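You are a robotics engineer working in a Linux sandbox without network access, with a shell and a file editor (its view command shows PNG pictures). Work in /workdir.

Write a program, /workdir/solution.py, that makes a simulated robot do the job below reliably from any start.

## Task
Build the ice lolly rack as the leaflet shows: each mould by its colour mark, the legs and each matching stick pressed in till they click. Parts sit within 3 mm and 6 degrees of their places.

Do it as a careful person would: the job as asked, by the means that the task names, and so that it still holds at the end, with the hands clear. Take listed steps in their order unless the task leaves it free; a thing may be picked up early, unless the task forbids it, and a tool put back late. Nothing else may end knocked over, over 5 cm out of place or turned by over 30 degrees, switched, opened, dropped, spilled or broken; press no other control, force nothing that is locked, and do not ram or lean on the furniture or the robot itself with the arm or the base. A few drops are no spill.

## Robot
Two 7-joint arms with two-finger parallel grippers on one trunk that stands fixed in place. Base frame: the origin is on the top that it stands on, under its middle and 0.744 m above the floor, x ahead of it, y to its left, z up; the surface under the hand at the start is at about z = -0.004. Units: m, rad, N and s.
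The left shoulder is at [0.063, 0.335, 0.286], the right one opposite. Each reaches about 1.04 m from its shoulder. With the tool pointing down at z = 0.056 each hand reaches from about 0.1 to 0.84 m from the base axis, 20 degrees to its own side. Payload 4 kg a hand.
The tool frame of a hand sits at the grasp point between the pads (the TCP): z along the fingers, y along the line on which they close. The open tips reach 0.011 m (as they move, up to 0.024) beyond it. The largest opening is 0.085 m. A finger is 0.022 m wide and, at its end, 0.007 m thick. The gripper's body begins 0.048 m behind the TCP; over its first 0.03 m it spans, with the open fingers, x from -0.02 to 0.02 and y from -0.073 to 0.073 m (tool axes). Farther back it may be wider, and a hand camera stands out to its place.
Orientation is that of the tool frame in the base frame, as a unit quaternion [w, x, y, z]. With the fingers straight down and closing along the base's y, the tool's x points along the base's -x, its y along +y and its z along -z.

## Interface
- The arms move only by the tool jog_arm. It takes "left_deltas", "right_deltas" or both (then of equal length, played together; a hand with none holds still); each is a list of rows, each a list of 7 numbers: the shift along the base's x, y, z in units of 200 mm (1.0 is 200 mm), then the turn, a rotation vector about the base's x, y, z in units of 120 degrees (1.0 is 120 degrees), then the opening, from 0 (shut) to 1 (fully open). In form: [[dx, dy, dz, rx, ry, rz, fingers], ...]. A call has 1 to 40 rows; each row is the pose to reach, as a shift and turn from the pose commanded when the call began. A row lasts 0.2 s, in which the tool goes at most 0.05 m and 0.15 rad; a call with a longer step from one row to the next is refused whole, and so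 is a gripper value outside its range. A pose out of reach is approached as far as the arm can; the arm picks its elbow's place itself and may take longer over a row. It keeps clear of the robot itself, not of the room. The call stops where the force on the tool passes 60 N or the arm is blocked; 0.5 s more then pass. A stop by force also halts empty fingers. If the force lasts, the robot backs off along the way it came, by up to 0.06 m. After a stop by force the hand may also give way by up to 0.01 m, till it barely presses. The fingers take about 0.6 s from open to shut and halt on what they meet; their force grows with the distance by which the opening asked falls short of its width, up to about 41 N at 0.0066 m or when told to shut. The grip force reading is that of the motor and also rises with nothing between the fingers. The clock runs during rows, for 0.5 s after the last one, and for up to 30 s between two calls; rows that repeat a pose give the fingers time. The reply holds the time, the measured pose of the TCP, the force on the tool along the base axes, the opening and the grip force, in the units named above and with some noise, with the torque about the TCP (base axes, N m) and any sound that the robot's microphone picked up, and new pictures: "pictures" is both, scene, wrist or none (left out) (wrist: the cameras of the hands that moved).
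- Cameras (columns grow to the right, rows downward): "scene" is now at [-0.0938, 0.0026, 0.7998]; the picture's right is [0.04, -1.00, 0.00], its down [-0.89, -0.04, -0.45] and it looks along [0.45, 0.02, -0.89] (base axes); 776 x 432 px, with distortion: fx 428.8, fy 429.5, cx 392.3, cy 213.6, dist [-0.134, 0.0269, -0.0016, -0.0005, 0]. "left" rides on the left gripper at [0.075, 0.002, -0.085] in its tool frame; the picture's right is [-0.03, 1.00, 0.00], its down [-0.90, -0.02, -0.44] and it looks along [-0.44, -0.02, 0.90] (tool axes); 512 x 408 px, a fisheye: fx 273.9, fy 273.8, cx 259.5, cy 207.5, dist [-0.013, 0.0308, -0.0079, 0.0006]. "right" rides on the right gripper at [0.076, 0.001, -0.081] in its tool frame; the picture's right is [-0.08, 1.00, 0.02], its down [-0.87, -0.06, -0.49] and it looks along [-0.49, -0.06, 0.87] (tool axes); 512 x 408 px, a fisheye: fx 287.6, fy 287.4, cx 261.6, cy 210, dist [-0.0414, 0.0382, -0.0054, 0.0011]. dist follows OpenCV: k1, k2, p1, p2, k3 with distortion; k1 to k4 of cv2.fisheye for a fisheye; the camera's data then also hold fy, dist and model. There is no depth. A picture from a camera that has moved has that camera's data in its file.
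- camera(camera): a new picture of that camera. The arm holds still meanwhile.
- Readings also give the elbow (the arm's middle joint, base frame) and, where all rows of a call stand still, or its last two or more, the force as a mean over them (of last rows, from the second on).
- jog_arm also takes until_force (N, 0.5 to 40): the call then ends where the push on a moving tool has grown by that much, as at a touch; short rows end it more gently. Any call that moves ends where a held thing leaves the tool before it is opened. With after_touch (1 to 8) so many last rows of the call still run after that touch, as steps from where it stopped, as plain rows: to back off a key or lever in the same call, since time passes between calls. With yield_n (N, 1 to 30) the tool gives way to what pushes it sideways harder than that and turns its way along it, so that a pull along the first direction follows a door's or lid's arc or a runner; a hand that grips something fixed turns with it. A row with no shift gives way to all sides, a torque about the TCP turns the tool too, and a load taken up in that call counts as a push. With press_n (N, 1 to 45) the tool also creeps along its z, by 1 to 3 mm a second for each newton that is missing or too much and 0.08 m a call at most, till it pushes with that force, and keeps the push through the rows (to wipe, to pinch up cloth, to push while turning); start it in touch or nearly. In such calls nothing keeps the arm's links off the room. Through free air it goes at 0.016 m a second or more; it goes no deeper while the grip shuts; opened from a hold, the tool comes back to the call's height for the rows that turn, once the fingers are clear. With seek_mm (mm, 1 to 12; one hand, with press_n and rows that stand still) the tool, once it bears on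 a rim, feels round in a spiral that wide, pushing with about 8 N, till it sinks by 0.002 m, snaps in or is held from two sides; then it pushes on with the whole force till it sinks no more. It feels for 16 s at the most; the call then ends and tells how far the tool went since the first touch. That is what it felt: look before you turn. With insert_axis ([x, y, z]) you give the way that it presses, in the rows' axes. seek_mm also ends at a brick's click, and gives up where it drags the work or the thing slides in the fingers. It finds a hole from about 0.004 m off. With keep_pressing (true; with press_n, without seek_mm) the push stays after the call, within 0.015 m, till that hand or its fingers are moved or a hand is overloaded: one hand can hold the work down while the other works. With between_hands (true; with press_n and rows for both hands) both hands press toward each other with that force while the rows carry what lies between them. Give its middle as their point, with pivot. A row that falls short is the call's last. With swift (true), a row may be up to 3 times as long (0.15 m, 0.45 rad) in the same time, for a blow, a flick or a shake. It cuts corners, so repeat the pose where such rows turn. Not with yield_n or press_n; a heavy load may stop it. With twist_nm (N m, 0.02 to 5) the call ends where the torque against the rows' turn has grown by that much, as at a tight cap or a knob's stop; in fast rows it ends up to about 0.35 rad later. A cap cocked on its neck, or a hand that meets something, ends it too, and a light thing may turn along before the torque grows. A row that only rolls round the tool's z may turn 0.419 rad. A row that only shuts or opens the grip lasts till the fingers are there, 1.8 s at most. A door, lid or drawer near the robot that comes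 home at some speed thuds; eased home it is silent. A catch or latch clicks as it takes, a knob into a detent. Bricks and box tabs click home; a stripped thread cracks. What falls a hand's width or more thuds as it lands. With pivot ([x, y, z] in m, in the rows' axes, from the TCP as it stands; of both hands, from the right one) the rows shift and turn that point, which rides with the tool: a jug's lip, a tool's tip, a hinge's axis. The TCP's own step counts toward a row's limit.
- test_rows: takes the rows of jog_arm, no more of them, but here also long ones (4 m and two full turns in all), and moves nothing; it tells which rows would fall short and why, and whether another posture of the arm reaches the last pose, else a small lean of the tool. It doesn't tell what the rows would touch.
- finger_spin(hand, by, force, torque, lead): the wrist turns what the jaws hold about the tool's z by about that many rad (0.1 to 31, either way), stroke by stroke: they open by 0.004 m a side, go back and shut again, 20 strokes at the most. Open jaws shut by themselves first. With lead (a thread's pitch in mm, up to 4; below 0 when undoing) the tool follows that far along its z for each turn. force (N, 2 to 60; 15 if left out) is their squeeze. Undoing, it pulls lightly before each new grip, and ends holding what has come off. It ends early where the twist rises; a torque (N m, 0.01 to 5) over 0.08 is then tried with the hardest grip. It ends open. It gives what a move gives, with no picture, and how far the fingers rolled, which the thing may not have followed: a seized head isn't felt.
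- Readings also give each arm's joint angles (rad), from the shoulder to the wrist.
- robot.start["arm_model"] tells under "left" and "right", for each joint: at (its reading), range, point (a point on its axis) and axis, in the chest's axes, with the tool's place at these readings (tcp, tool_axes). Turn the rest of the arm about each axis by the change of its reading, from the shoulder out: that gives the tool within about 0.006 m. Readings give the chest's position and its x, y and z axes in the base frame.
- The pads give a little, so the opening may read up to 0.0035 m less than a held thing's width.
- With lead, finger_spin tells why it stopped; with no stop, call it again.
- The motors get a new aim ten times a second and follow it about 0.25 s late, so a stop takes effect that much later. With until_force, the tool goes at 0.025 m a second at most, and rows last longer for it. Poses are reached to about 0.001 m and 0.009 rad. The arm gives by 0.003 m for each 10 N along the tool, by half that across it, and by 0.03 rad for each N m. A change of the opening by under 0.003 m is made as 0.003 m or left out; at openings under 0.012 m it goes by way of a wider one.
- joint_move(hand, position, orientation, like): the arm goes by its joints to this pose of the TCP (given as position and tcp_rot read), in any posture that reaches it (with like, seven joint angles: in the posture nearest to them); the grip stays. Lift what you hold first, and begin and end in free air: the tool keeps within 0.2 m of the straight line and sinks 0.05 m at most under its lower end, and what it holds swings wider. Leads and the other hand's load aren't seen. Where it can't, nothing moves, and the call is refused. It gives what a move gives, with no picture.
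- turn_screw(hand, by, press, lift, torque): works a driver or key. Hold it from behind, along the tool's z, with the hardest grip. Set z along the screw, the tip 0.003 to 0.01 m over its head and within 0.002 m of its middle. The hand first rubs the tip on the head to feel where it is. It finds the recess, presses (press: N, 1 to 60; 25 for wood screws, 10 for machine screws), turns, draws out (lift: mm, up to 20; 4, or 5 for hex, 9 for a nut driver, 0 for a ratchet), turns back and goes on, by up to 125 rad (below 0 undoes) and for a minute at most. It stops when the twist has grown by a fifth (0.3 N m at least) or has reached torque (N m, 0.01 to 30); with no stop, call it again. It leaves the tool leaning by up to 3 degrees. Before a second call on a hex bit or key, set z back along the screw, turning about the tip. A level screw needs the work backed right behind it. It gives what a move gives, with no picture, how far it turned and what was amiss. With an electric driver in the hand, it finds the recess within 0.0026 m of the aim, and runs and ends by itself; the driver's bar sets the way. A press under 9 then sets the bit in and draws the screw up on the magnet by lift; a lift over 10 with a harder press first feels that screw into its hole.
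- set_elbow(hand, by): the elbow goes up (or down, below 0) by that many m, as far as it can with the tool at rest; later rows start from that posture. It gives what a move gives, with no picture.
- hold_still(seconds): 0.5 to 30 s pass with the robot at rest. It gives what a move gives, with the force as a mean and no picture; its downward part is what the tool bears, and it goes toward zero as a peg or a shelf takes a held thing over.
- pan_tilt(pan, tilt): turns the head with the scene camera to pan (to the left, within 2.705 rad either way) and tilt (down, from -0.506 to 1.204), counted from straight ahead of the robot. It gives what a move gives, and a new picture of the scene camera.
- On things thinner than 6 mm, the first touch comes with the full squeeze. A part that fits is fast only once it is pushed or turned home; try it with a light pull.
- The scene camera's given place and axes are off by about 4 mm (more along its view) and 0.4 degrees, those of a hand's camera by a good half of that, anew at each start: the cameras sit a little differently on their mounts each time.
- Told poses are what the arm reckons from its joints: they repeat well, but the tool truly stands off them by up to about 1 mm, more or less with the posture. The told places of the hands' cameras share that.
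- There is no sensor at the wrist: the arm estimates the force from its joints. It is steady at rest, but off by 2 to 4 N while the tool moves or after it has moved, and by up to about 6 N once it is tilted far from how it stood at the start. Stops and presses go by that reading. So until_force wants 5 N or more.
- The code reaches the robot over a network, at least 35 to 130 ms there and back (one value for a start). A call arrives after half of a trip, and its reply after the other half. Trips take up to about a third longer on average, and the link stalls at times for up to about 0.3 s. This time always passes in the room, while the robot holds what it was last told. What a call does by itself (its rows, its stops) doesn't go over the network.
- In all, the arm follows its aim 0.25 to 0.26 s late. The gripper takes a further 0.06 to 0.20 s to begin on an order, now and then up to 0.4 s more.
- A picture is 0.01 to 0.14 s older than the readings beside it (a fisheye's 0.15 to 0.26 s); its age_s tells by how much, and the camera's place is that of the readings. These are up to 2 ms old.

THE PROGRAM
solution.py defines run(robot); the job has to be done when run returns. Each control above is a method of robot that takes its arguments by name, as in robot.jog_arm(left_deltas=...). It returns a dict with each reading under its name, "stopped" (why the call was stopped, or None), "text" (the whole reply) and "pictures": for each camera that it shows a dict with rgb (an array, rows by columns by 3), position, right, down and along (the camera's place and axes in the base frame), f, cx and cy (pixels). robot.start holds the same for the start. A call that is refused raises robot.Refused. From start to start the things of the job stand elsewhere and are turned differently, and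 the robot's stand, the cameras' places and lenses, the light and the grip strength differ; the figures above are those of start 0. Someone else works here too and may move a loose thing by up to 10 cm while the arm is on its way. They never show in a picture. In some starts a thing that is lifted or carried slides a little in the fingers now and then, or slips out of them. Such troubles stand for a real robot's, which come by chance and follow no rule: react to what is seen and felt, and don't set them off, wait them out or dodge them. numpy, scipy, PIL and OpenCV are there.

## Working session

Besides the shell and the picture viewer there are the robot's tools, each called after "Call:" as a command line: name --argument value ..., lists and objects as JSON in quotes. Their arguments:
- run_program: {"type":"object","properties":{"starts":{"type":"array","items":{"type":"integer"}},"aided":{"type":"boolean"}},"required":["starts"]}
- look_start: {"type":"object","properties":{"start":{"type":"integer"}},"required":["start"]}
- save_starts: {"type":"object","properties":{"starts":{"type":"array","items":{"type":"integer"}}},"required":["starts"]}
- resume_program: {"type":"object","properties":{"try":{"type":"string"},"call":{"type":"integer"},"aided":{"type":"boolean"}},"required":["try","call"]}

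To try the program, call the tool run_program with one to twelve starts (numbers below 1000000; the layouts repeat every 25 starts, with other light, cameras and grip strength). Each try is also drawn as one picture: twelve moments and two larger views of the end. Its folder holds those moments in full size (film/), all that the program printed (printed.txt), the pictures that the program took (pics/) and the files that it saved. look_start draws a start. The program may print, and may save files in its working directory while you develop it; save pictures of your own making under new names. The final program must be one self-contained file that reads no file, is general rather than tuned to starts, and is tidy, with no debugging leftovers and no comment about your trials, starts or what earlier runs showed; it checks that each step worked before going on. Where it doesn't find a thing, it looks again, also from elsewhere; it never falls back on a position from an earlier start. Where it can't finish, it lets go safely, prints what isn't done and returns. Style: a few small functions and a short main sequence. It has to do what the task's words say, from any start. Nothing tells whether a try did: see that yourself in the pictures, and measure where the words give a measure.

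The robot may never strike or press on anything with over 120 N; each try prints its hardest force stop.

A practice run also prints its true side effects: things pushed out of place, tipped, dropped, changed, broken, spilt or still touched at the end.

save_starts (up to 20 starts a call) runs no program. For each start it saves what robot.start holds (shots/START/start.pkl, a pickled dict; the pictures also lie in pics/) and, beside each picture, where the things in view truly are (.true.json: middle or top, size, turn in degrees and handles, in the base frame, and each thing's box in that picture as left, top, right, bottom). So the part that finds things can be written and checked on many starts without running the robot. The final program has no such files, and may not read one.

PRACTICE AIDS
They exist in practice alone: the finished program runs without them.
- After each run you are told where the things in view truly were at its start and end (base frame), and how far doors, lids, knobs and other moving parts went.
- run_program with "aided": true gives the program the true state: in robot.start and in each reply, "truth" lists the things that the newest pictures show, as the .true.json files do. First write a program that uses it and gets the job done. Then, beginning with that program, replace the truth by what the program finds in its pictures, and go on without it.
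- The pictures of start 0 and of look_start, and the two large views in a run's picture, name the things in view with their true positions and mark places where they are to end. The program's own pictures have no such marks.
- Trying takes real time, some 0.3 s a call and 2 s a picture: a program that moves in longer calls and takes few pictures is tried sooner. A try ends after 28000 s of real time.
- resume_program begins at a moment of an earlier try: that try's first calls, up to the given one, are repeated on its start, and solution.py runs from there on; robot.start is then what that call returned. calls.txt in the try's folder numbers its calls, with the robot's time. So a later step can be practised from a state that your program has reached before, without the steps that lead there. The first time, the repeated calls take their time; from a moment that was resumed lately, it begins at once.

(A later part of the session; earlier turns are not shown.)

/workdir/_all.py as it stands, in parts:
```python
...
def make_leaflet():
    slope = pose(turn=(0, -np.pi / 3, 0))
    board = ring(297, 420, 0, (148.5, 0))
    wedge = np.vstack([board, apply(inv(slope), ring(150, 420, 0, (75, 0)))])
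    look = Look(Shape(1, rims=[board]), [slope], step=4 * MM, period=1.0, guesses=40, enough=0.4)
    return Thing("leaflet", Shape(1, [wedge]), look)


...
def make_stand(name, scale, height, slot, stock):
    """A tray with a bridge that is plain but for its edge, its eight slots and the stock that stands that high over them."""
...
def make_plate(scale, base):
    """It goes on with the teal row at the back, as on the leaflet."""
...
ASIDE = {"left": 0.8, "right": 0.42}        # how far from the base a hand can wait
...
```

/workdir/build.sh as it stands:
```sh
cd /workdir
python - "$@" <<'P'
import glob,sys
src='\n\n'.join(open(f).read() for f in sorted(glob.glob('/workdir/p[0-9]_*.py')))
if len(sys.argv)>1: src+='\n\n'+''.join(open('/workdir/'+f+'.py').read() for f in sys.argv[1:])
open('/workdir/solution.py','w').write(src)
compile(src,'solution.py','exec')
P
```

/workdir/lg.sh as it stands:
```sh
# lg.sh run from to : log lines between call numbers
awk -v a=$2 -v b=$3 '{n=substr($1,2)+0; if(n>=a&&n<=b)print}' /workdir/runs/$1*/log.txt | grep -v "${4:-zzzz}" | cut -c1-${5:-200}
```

```bash
cd /workdir && sed -n 150,200p p2_search.py; cat debug.py; cat res.py; cat res.sh; cat rp.py
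```

```text
    before, peak, after = (fall[each, best + k] for k in (-1, 0, 1))
    gap = steps[best + 1] + np.clip(0.25 * (after - before) / np.maximum(2 * peak - before - after, 1e-6), -1, 1)
    return points, np.einsum("nij,nj->ni", slopes, normal), np.where(score.max(1) > 0.01, gap, 1e3)


def fit(shape, frame, views, channel, slack, reaches=(8, 6, 4, 3, 2, 2), axes=np.eye(3)):
    """Moves a shape onto its edges in the views.

    slack: how far it may shift along the axes, turn about them, and grow.
    """
    slack, moved = np.append(slack, 0.3), np.zeros(8)
    for reach in reaches:
        edges = [match_edges(shape, frame, view, channel, reach) for view in views]
        points, pull, gap = map(np.concatenate, zip(*edges))
        if len(gap) < 10:
            return Match(frame)
        views = [view for view, edge in zip(views, edges) if len(edge[0])]
        arm = points - frame[:3, 3]
        slopes = np.column_stack([pull @ axes, np.cross(arm, pull) @ axes, (arm * pull).sum(1), np.ones(len(gap))])
        slopes, step = slopes * slack, np.zeros(8)
        for width in (1.5 * reach, reach, 0.75 * reach):
            weighted = slopes.T * np.clip(1 - ((gap - slopes @ step) / width) ** 2, 0, 1) ** 2 / reach
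            step = np.linalg.solve(weighted @ slopes + np.eye(8), weighted @ gap - moved)
        moved[:7] += step[:7]
        shift, turn, (growth, _) = np.split(step * slack, (3, 6))
        frame = moved_to(pose(turn=axes @ turn) @ frame @ np.diag([1 + growth] * 3 + [1]), frame[:3, 3] + axes @ shift)
    on_edge = np.abs(gap - slopes @ step) < np.maximum(1.2, 0.8 * MM * norm(pull, axis=1))
    share = on_edge.mean() * (min(1, blank_share(shape, frame, views) / 0.7) if channel == "shiny" and shape.solids else 1)
    return Match(frame, share, on_edge.sum(), max(len(edge[0]) for edge in edges))


class Evidence:
    """What the views show of a channel on a grid over an area, layer by layer."""

    def __init__(self, views, channel, area, step, border):
        self.views, self.channel, self.step, self.layers = views, channel, step, {}
        self.border = int(border / step) + 2
        self.xs, self.ys = (np.arange(low - self.border * step, high + (self.border + 1) * step, step)
                            for low, high in area)

    def layer(self, number):
        """The weighted mean of the views; only every fourth row and column is projected, the rest is interpolated."""
        if number not in self.layers:
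            xs, ys = (values[::4] + 1.5 * self.step for values in (self.xs, self.ys))
            points = np.stack(np.broadcast_arrays(xs[:, None], ys, self.step * number), -1)
            total, count = 0, 0.5
            for view in self.views:
                pixels, distances = (cv2.resize(np.float32(coarse), None, fx=4, fy=4)
                                     for coarse in (view.project(points), view.distance(points)))
                weight = view.sees(pixels, distances) * (0.35 / distances) ** 2
                total, count = total + weight * sample(view.channel(self.channel), pixels), count + weight
# ======== debug wrapper
import pickle as _pk, time as _time, traceback as _tb, sys as _sys
np.set_printoptions(suppress=True, precision=4, linewidth=200)
_D = {'n': 0, 'calls': 0, 'truth': {}, 'clock': 0, 'scene': None}
def _log(*a):
    with open('log.txt', 'a') as f: _print(f"[{_D['calls']} {_D['clock']:.0f}]", *a, file=f)
_print = print
def print(*a): _log('PRINT', *a)
def _p(F): return 'None' if F is None else f"({F[0,3]*1e3:.1f},{F[1,3]*1e3:.1f},{F[2,3]*1e3:.1f} yaw {np.degrees(bearing(F[:,0])):.1f} tilt {np.degrees(tilt_of(F)):.1f})"
def _err(thing, F=None):
    F = thing.frame if F is None else F
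    if F is None: return ''
    pts = thing.bulk.points; c = apply(F, (pts.min(0) + pts.max(0)) / 2)
    ts = [t for t in _D['truth'].values() if thing.name in t['name']]
    if not ts: return ''
    t = min(ts, key=lambda t: norm(c - t['centre']))
    return f"err {((c - t['centre']) * 1e3).round(1)} dyaw {wrap(np.degrees(bearing(F[:,0])) - t.get('turn', t.get('yaw', 0)), 90):.1f} truetilt {t.get('tilt')} age {_D['n'] - t['n']}"
class _Robot:
    def __init__(s, r): s._r = r; s.start = r.start; s.Refused = r.Refused; _D['last'] = r.start
    def __getattr__(s, name):
        def call(**kw):
            try: rep = getattr(s._r, name)(**kw)
            except s.Refused as e: _log('   REFUSED', name, str(e)[:200], _D['last'][kw.get('hand', 'left') + '_joint angles']); raise
            _D['calls'] += 1; _D['clock'] = rep.get('clock', 0)
            if rep.get('truth'):
                if any('leg' in t['name'] for t in rep['truth']):
                    new = [t for t in rep['truth'] if 'leg' in t['name']]
                    if len(new) == 2: _D['truth'] = {k: t for k, t in _D['truth'].items() if 'leg' not in t['name']}
                for t in rep['truth']: _D['truth'][t['name'], round(t['centre'][1], 2) if 'leg' in t['name'] else 0] = dict(t, n=_D['n'] + 1)
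            h = kw.get('hand') or ('left' if 'left_deltas' in kw else 'right')
            opts = {k: v for k, v in kw.items() if 'deltas' not in k and k not in ('pictures', 'insert_axis')}
            if name == 'hold_still': pass
            elif name == 'set_elbow': _log('   set_elbow', h, _D['last'][h + '_elbow'], '->', rep[h + '_elbow'], np.subtract(rep[h + '_position'], _D['last'][h + '_position']) * 1e3, rep['stopped'])
            elif name == 'joint_move': _log('   joint_move', h, _D['last'][h + '_joint angles'], '->', rep[h + '_joint angles'], (np.subtract(rep[h + '_position'], kw['position']) * 1e3).round(1), rep['stopped'])
            elif opts or rep.get('stopped') or rep.get('heard'):
                _log('  ', h, opts, 'pos', rep[h + '_position'], 'F', rep[h + '_ft_force'], 'open', rep[h + '_opening'], 'heard', rep.get('heard'), str(rep.get('stopped')).split('): ')[-1].split('; the comm')[0].replace('the force on the tool changed by as much as was asked', 'TOUCH'))
            if h == 'right' and _D['scene'] and rep['right_elbow'][1] < _D['scene'].middle[1] - 0.53: _log('   ELBOW', rep['right_elbow'], _D['scene'].middle)
            _D['last'] = rep
            return rep
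        return call
def _wrap(owner, name, after=None, before=None):
    g = globals(); old = getattr(owner, name) if owner else g[name]
    def new(*a, **k):
        if before: before(*a, **k)
        t = _time.time(); out = old(*a, **k); _D['dt'] = _time.time() - t
        if after: after(out, *a, **k)
        return out
    setattr(owner, name, new) if owner else g.__setitem__(name, new)
def _state():
    sc = _D['scene']
    return dict(sockets=[114 * np.sign(l.seat[0, 3]) for l in sc.legs], things=[(t.name, t.frame, t.built) for t in sc.things], table=sc.table, middle=sc.middle, size=_D.get('size'),
                hands={h.name: dict(error=h.camera_error, part=sc.things.index(h.part) if h.part else None, hold=h.hold, grip=h.jaws, purpose=h.purpose, aim=h.aim) for h in sc.hands})
def _looked(view, hand):
    P = dict(hand.reply['pictures'][hand.name]); P['rgb'] = cv2.imencode('.png', P['rgb'])[1]
    P.update(tool=hand.tool, opening=hand.opening, hand=hand.name, truth=hand.reply.get('truth'), state=_state(), call=_D['calls'])
    _D['n'] += 1; view.n = _D['n']; _pk.dump(P, open(f"v{_D['n']:03d}.pkl", 'wb'))
    _log('  view', _D['n'], hand.name, _p(hand.tool))
_wrap(Hand, 'look', _looked)
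_wrap(Hand, 'calibrate', lambda o, h, v: _log('calib', h.name, h.camera_error * 1e3))
def _played(ok, hand, frames, **k):
    if not ok and _sys._getframe(2).f_code.co_name != 'rub' and not k.get('until_force') and not k.get('press_n'): _log('   SHORT', hand.name, 'want', _p(frames[-1]), 'got', _p(hand.tool), hand.reply[hand.name + '_joint angles'], [l for l in hand.reply['text'].split('\n') if not l.startswith(('left_', 'right_', 'chest', 'clock', 'head'))])
_wrap(Hand, 'play', _played)
_wrap(Hand, 'rub', lambda o, h, g: _log('   rub', round(o * 1e3, 1)))
_wrap(Scene, 'refresh', before=lambda sc, *a: _log('REFRESH'))
_wrap(Scene, 'find_rack', before=lambda sc: _log('FIND_RACK'))
_wrap(Hand, 'feel', lambda o, *a: _log('  feel left', round(o * 1e3, 1)))
_wrap(Scene, '__init__', lambda o, s, r: _D.update(scene=s))
_wrap(Scene, 'measure_base', lambda o, s, *a: (_D.update(size=o), _log('base', o, _p(s.base.frame), 'table', s.table)))
_wrap(Scene, 'map_ground', lambda o, s, *a: _pk.dump((s.bare, s.spots), open('ground.pkl', 'wb')))
def _fitted(m, shape, frame, views, *a, **k):
    who = _sys._getframe(2).f_code.co_name
    if who in ('recognise', '<listcomp>', 'calibrate', 'best_of', 'measure_base') or not _D['scene']: return
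    for _k in (3, 4, 5):
        if who in ('nearby', 'check', 'still_there'): who = _sys._getframe(_k).f_code.co_name
    th = [t for t in _D['scene'].things if shape in [l.shape for l in (t.look, *t.fallen, t.close) if l]]
    d, r = change(frame, m.frame)
    _log('  fit', who, th[0].name if th else '?', f'sup {m.support:.2f} seen {m.seen:.0f}', 'moved', (d * 1e3).round(1), np.degrees(r).round(1), _err(th[0], m.frame) if th else '')
_wrap(None, 'fit', _fitted)
_wrap(None, 'recognise', lambda m, look, *a: [_log('  recognise', th.name, 'FALLEN' * (look is not th.look), f"sup {m.support:.2f} seen {m.seen:.0f}", _p(m.frame), _err(th, m.frame), f"{_D['dt']:.1f}s") for th in _D['scene'].things if any(look is l for l in (th.look, *th.fallen))])
_wrap(None, 'best_grip', lambda g, sc, part, *a: _log('  grip', part.name, 'NONE') if g.hand is None else _log('  grip', part.name, g.hand.name, _p(g.tool), f"w {g.width*1e3:.1f} cost {g.cost:.2f} crowd {crowding(sc, g.tool, g.width):.2f} out {(change(g.tool,g.out@g.tool)[0][:2]*1e3).round()} {np.degrees(bearing(g.out[:,0])):.0f} {g.purpose} at {(apply(inv(part.frame) @ g.tool, (0, 0, .024)) * 1e3).round()} {_D['dt']:.1f}s"))
_wrap(None, 'grasp', lambda o, part, g: _log('  grasped', part.name, g.hand.opening, 'expected', round(g.width, 4)))
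for _n in ('build_in', 'hand_over', 'lay_down', 'line_up', 'make_room'):
    _wrap(None, _n, before=lambda sc, *a, _n=_n: _log(_n.upper(), *[getattr(x, 'name', x) for x in a]))
_run = run
def run(robot):
    try: _run(_Robot(robot))
    except Exception: _log(_tb.format_exc()); _print('CRASH')
    _log('END')
# ======== resume wrapper: state from the view taken at the resumed call
import glob as _glob, json as _json
def _survey(sc):
    spec = _json.load(open('/workdir/res.json'))
    st = _pk.load(open(f"/workdir/runs/{spec['run']}/v{spec['view']:03d}.pkl", 'rb'))['state']
    sc.table, sc.middle = st['table'], st['middle']; size = _D['size'] = st['size']
    sc.base = make_base(size); sc.base.frame = st['things'][0][1]
    sc.stand, plate = make_stand(size), make_plate(size, sc.base)
    sc.legs = [make_leg(size, sc.base, k) for k in st['sockets']]; sc.moulds = [make_mould(size, plate, c) for c in HUES]
    sc.plate, sc.site = plate, make_site(size, sc.base)
    sc.sticks = [make_stick(size, m, c) for m, c in zip(sc.moulds, HUES)]
    sc.things = [sc.base, make_leaflet(), sc.stand] + sc.parts
    for t, (name, F, inr) in zip(sc.things, st['things']):
        t.frame = F
        t.built = inr
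    sc.room = level(sc.things[1].frame[:3, 3], bearing(sc.things[1].frame[:, 0]))
    sc.bare, sc.spots = _pk.load(open(f"/workdir/runs/{spec['run']}/ground.pkl", 'rb'))
    for h in sc.hands:
        H = st['hands'][h.name]; h.camera_error, h.hold, h.jaws, h.purpose = H['error'], H['hold'], H['grip'], H.get('purpose', 'seat')
        h.part = None if H['part'] is None else sc.things[H['part']]
Scene.survey = _survey
cd /workdir; echo "{\"run\":\"$1\",\"view\":$2}" > res.json; sh build.sh debug res; python -c "
import pickle;print('call',pickle.load(open('runs/$1/v%03d.pkl'%$2,'rb'))['call'])"
from dev import *
import _all
class Fake:
    hold_still=staticmethod(lambda **k: None)
    start=pickle.load(open('/workdir/shots/0/start.pkl','rb'))
def rundir(r): return sorted(glob.glob(f'/workdir/runs/*{r}' if 'start' in str(r) else f'/workdir/runs/*_start{r}/ground.pkl'))[-1].replace('/ground.pkl','')
def raw(r,n): return pickle.load(open(f'{rundir(r)}/v{n:03d}.pkl','rb'))
def count(r): return len(glob.glob(rundir(r)+'/v*.pkl'))
def getview(r,n):
    P=raw(r,n); P['rgb']=cv2.imdecode(P['rgb'],1); v=View(P,P['tool'],P['opening']); v.P=P; v.n=n
    e=raw(r,min(count(r),max(n,6)))['state']['hands'][P['hand']]['error']; v.frame=pose(-v.tool[:3,:3]@e)@v.told; return v
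def getviews(r,a,b): return [getview(r,n) for n in range(a,b+1)]
def scene_at(r,n):
    st=raw(r,n)['state']; sc=Scene(Fake); sc.table,sc.middle=st['table'],st['middle']; size=sc.size=st['size']
    sc.base=make_base(size); sc.base.frame=st['things'][0][1]
    sc.stand,plate=make_stand("stick stand", size, 70, (6, 16), 0),make_plate(size,sc.base)
    sc.legs=[make_leg(size,sc.base,k) for k in st.get('sockets',SOCKETS)]; sc.moulds=[make_mould(size,plate,c) for c in HUES]; sc.sticks=[make_stick(size,m,c) for m,c in zip(sc.moulds,HUES)]
    sc.plate, sc.site = plate, make_site(size, sc.base)
    sc.holder=make_stand('mould stand',size,44,(25,44),60); sc.things=[sc.base,make_leaflet(),sc.stand,sc.holder]+sc.parts
    if len(st['things'])<4 or st['things'][3][0]!='mould stand':
        hf=rundir(r)+'/holder.pkl'; st['things'].insert(3,('mould stand',pickle.load(open(hf,'rb')) if os.path.exists(hf) else None,False))
        for H in st['hands'].values(): H['part']=H['part'] and H['part']+1
    sc.left.bound=sc.middle[1]-.25
    for t,(name,F,inr) in zip(sc.things,st['things']):
        assert t.name==name; t.frame=F
        t.built=inr
    for h in sc.hands:
        H=st['hands'][h.name]; h.aim=H['aim']; h.hold=H['hold']; h.part=None if H['part'] is None else sc.things[H['part']]
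    sc.room = level(sc.things[1].frame[:3, 3], bearing(sc.things[1].frame[:, 0]))
    if os.path.exists(rundir(r)+'/ground.pkl'): sc.bare,sc.spots=pickle.load(open(rundir(r)+'/ground.pkl','rb'))
    sc.get=lambda n:[t for t in sc.things if t.name==n][0]
    return sc
def pf(F): return 'None' if F is None else f"({F[0,3]*1e3:.1f},{F[1,3]*1e3:.1f},{F[2,3]*1e3:.1f} yaw {np.degrees(bearing(F[:,0])):.1f} tilt {np.degrees(tilt_of(F)):.1f})"
if __name__=='__main__':
    # rp.py run scale cols n1 n2 ... [name filter]
    r=sys.argv[1]; scale=float(sys.argv[2]); cols=int(sys.argv[3]); ns=[int(a) for a in sys.argv[4:] if a.isdigit()]; names=[a for a in sys.argv[4:] if not a.isdigit()]
    ims=[]
    for n in ns:
        v=getview(r,n); items=[]
        if names:
            sc=scene_at(r,n) if len(v.P['state']['things'])>5 and v.P['state']['things'][2][1] is not None else scene_at(r,18) if count(r)>17 else pickle.load(open(f'sv/{r[-3:]}.pkl','rb')); sc.screened([v],*[t for t in sc.others() if any(k in t.name or k=='all' for k in names)]); items=[((t.look if t.stands or not t.fallen else t.fallen[0]).shape,t.frame) for t in sc.others() if any(k in t.name or k=='all' for k in names)]
        ims.append(label(draw(v,items,scale)[::-1,::-1],n))
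    sheet(ims,cols)
def crop(v,items,at,half=60,scale=4,gain=130):
    i=draw(v,items,scale,gain); u,w=(v.project(np.array(at))*scale).astype(int); h=int(half*scale)
    i=cv2.copyMakeBorder(i,h,h,h,h,cv2.BORDER_CONSTANT); u=np.clip(u,0,512*scale-1); w=np.clip(w,0,408*scale-1); return i[int(w):int(w)+2*h,int(u):int(u)+2*h][::-1,::-1]
def truth_of(v,name):
    ts=[t for t in v.P['truth'] or [] if name in t['name']]; return ts[0] if ts else None
```

```bash
cd /workdir && python - <<'P'
s=open('res.py').read()
s=s.replace("sc.stand, plate = make_stand(size), make_plate(size, sc.base)","stands, plate = (make_stand('stick stand', size, 70, (6, 16), 0), make_stand('mould stand', size, 44, (25, 44), 60)), make_plate(size, sc.base)")
s=s.replace("make_leaflet(), sc.stand]","make_leaflet(), *stands]")
s=s.replace("    sc.bare, sc.spots =","    sc.left.bound = sc.middle[1] - ASIDE['right'] + 0.17\n    sc.bare, sc.spots =")
open('res.py','w').write(s)
P
cat > xs.py <<'P'
# stop after the legs
_bi = build_in
def build_in(scene, part):
    if part is scene.plate: raise SystemError('stop here')
    return _bi(scene, part)
P
sh res.sh 034_start812 31; sh build.sh debug res xs; python ev.py 034_start812 | head -40; sh lg.sh 034_start812 200 300 'fit\|rub' 200 | head -60; cat t58.py
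```

```text
call 243
034_start812 136:l6s=6 SNAP 174:l14c=14 LAY 219:l6s=6 220:slip REF 320:noroom REF 404:noroom REF 491:noroom REF 578:noroom REF 664:noroom REF 749:noroom REF 834:noroom REF 919:noroom REF 1005:STOPPED
[202 432]   view 25 left (359.1,810.5,208.8 yaw -178.2 tilt 179.8)
[203 433]   recognise pink stick  sup 0.76 seen 143 (418.4,812.3,11.0 yaw 58.1 tilt 106.7)  0.6s
[204 435]   recognise pink stick  sup 0.76 seen 143 (418.4,812.3,11.0 yaw 58.1 tilt 106.7)  0.5s
[204 435]   grip orange stick left (364.0,302.5,105.9 yaw -88.8 tilt 178.3) w 10.5 cost 0.22 crowd 0.00 out [0. 0.] 0 seat at [-0.  0. 12.] 0.0s
[204 435]   grip orange stick left (364.0,302.5,105.9 yaw -88.8 tilt 178.3) w 10.5 cost 0.22 crowd 0.00 out [0. 0.] 0 seat at [-0.  0. 12.] 0.0s
[205 437] BUILD_IN leg
[205 437]   grip leg left (231.7,499.0,84.5 yaw 94.5 tilt 180.0) w 6.1 cost 0.13 crowd 0.00 out [0. 0.] 0 seat at [  0.   0. -27.] 0.1s
[209 445]   view 26 left (234.7,502.3,209.4 yaw 8.6 tilt 179.9)
[214 453]   view 27 left (234.4,501.7,209.3 yaw 94.5 tilt 179.8)
[214 453]   grip leg left (231.2,499.3,84.1 yaw 94.7 tilt 180.0) w 6.1 cost 0.13 crowd 0.00 out [0. 0.] 0 seat at [ -0.   0. -27.] 0.1s
[217 461]    left {'until_force': 8} pos [0.2315, 0.4989, 0.1021] F [-0.8, 1.2, 1.1] open 0.0159 heard None None
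[218 465]    left {'until_force': 6} pos [0.231, 0.4992, 0.0839] F [0.6, 0.6, 2.1] open 0.0159 heard None None
[218 465]   feel left 0.3
[219 467]   grasped leg 0.0059 expected 0.0061
[220 468]    left {} pos [0.231, 0.4988, 0.1541] F [0.5, 0.7, -0.5] open 0.0 heard None the held thing left the tool
[220 468] PRINT the leg slipped out of the fingers; trying again
[225 478]   view 28 left (271.5,452.2,209.4 yaw -66.7 tilt 179.7)
[230 486]   view 29 left (271.5,542.8,209.4 yaw 47.6 tilt 180.0)
[235 495]   view 30 left (187.5,539.2,209.3 yaw 162.4 tilt 179.7)
[236 496]   recognise leg  sup 0.17 seen 92 (201.0,532.9,88.4 yaw 85.9 tilt 0.0) err [-75.   31.9  32.5] dyaw 2.9 truetilt 89 age -1 0.2s
[236 496]   recognise leg FALLEN sup 0.87 seen 224 (314.7,494.7,17.9 yaw 79.8 tilt 89.0) err [ 1.4  0.2 -0.8] dyaw -3.2 truetilt 89 age -1 1.6s
[236 496]   recognise leg FALLEN sup 0.29 seen 218 (211.0,447.2,9.1 yaw -86.8 tilt 166.1) err [-68.9 -45.6  27.9] dyaw 10.2 truetilt 89 age -1 1.3s
[236 496]   recognise leg FALLEN sup 0.28 seen 233 (256.9,528.8,101.3 yaw 76.2 tilt 16.0) err [-22.4  17.8  46.9] dyaw -6.8 truetilt 89 age -1 1.6s
[237 501]   recognise leg  sup 0.21 seen 92 (152.4,385.0,83.6 yaw 0.1 tilt 0.0) err [-123.6 -116.    27.6] dyaw 7.1 truetilt 89 age -1 0.2s
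[237 501]   recognise leg FALLEN sup 0.87 seen 224 (314.7,494.7,17.9 yaw 79.8 tilt 89.0) err [ 1.4  0.2 -0.8] dyaw -3.2 truetilt 89 age -1 1.6s
[237 501]   recognise leg FALLEN sup 0.36 seen 201 (327.9,565.8,69.6 yaw -131.6 tilt 84.4) err [15.  72.7 47.9] dyaw -34.6 truetilt 89 age -1 1.5s
[237 501]   recognise leg FALLEN sup 0.23 seen 162 (408.3,576.3,80.3 yaw 141.0 tilt 74.2) err [96.  78.7 52. ] dyaw -32.0 truetilt 89 age -1 2.6s
[237 501] BUILD_IN leg
[237 501]   grip leg NONE
[243 522]   view 31 left (330.7,436.9,209.4 yaw -74.6 tilt 179.9)
[248 530]   view 32 left (360.3,532.8,209.2 yaw 40.3 tilt 179.6)
[253 538]   view 33 left (260.6,520.5,209.4 yaw 154.7 tilt 179.9)
[254 539]   recognise leg  sup 0.22 seen 92 (348.3,490.2,87.7 yaw -2.8 tilt 0.0) err [ 72.3 -10.8  31.8] dyaw 4.2 truetilt 89 age -1 0.2s
[254 539]   recognise leg FALLEN sup 0.90 seen 226 (314.1,493.8,18.9 yaw 79.6 tilt 88.4) err [ 0.8 -0.7 -0.2] dyaw -3.4 truetilt 89 age -1 1.3s
[254 539]   recognise leg FALLEN sup 0.24 seen 208 (310.3,485.8,93.9 yaw 13.0 tilt 13.2) err [ 31.2 -23.3  39. ] dyaw 20.0 truetilt 89 age -1 1.1s
[254 539]   recognise leg FALLEN sup 0.27 seen 231 (282.4,523.4,98.4 yaw 74.6 tilt 16.5) err [ 4.8 11.7 44. ] dyaw -8.4 truetilt 89 age -1 1.6s
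[255 544]   recognise leg  sup 0.32 seen 92 (480.3,340.1,100.2 yaw -4.7 tilt 0.0) err [ 204.3 -160.9   44.3] dyaw 2.3 truetilt 89 age -1 0.2s
[255 544]   recognise leg FALLEN sup 0.90 seen 226 (314.1,493.8,18.9 yaw 79.5 tilt 88.4) err [ 0.8 -0.7 -0.1] dyaw -3.5 truetilt 89 age -1 1.5s
[255 544]   recognise leg FALLEN sup 0.34 seen 190 (368.4,585.2,107.3 yaw 174.2 tilt 17.3) err [103.4  81.3  53.1] dyaw 1.2 truetilt 89 age -1 1.3s
[255 544]   recognise leg FALLEN sup 0.39 seen 167 (489.1,338.7,92.5 yaw -4.5 tilt 6.5) err [ 209.2 -163.9   36.8] dyaw 2.5 truetilt 89 age -1 2.5s
[255 544]   grip leg NONE
[261 564]   view 34 left (325.5,299.7,209.4 yaw -91.6 tilt 179.7)
[265 570]   view 35 left (445.7,359.3,209.2 yaw -34.8 tilt 179.6)
[269 576]   view 36 left (459.0,493.3,209.5 yaw 22.7 tilt 179.6)
[273 582]   view 37 left (354.4,576.8,209.3 yaw 80.2 tilt 179.8)
[277 588]   view 38 left (226.7,534.0,209.4 yaw 137.2 tilt 180.0)
[283 600]   view 39 right (370.0,-315.9,209.0 yaw -73.0 tilt 179.9)
[287 606]   view 40 right (464.6,-238.7,209.3 yaw -15.9 tilt 179.8)
[290 612]    joint_move right [0.255, 0.346, -0.396, 1.491, 0.14, 1.332, 0.059] -> [0.52, 0.316, -0.017, 1.501, 0.007, 1.323, 0.19] [ 0.5 -0.1 -0.4] None
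[292 614]   view 41 right (434.6,-108.2,209.5 yaw 41.6 tilt 179.9)
[296 620]   view 42 right (308.4,-63.0,209.5 yaw 98.8 tilt 179.9)
[300 626]   view 43 right (204.0,-141.6,209.0 yaw 156.0 tilt 179.9)
[300 626] REFRESH
from rp import *
for a in sys.argv[1:]:
    r,n,name=a.split(':'); sc=scene_at(r,int(n)); name=name.replace('_',' ')
    part=[p for p in sc.parts if p.name==name and not p.built][0]
    t=time.time(); g=best_grip(sc,part,sc.hands); print(a,pf(part.frame),'grip',g.cost,g.purpose)
    g=best_drag(sc,part,sc.hands); print('  drag',round(g.cost,2),g.hand and (g.hand.name,pf(g.tool),g.out[:3,3]*1e3),f'{time.time()-t:.1f}s')
    if g.hand: part.frame=g.out@part.frame; g=best_grip(sc,part,sc.hands); print('  then',g.cost,g.purpose,g.width)
```

Call:
resume_program --try "034_start812" --call 243 --aided true

```text
start 812: the program ran to its end; ended at 1487 s after 513 calls; force stops 0; side effects: none; picture: runs/035_start812/film.png
truly, at the start (base frame, m): rack plate middle [0.146, -0.166, 0.024], turned 13.0 degrees; red mould middle [0.352, -0.225, 0.05], turned 100.0 degrees; orange mould middle [0.43, -0.211, 0.05], turned -89.0 degrees; yellow mould middle [0.363, -0.285, 0.05], turned -70.0 degrees; green mould middle [0.331, -0.106, 0.05], turned 100.0 degrees; teal mould middle [0.341, -0.166, 0.05], turned -80.0 degrees; blue mould middle [0.441, -0.271, 0.05], turned 100.0 degrees; purple mould middle [0.419, -0.152, 0.05], turned 100.0 degrees; pink mould middle [0.455, 0.012, 0.045], turned 81.0 degrees; rack leg middle [0.231, 0.499, 0.05], turned -176.0 degrees; rack leg middle [0.231, 0.414, 0.05], turned 83.0 degrees; red stick middle [0.344, 0.41, 0.06], turned 94.0 degrees; orange stick middle [0.362, 0.301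, 0.061], turned -177.0 degrees; yellow stick middle [0.43, 0.56, 0.06], turned -83.0 degrees; green stick middle [0.352, 0.47, 0.06], turned -97.0 degrees; teal stick middle [0.422, 0.401, 0.06], turned 77.0 degrees
truly, at the end (base frame, m): rack plate middle [0.148, -0.175, 0.024], turned 9.0 degrees; red mould middle [0.35, -0.246, 0.05], turned 97.0 degrees; orange mould middle [0.428, -0.237, 0.05], turned -92.0 degrees; yellow mould middle [0.357, -0.307, 0.05], turned -73.0 degrees; green mould middle [0.335, -0.126, 0.05], turned 97.0 degrees; teal mould middle [0.343, -0.186, 0.05], turned -83.0 degrees; blue mould middle [0.436, -0.297, 0.05], turned 97.0 degrees; purple mould middle [0.421, -0.176, 0.05], turned 97.0 degrees; pink mould middle [0.455, 0.012, 0.045], turned 81.0 degrees; rack leg middle [0.557, -0.179, 0.045], turned 138.0 degrees; rack leg middle [0.32, -0.06, 0.051], turned 95.0 degrees; red stick middle [0.344, 0.41, 0.06], turned 94.0 degrees; orange stick middle [0.362, 0.301, 0.061], turned -177.0 degrees; yellow stick middle [0.43, 0.56, 0.06], turned -83.0 degrees; green stick middle [0.352, 0.47, 0.06], turned -97.0 degrees; teal stick middle [0.422, 0.401, 0.06], turned 77.0 degrees
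```

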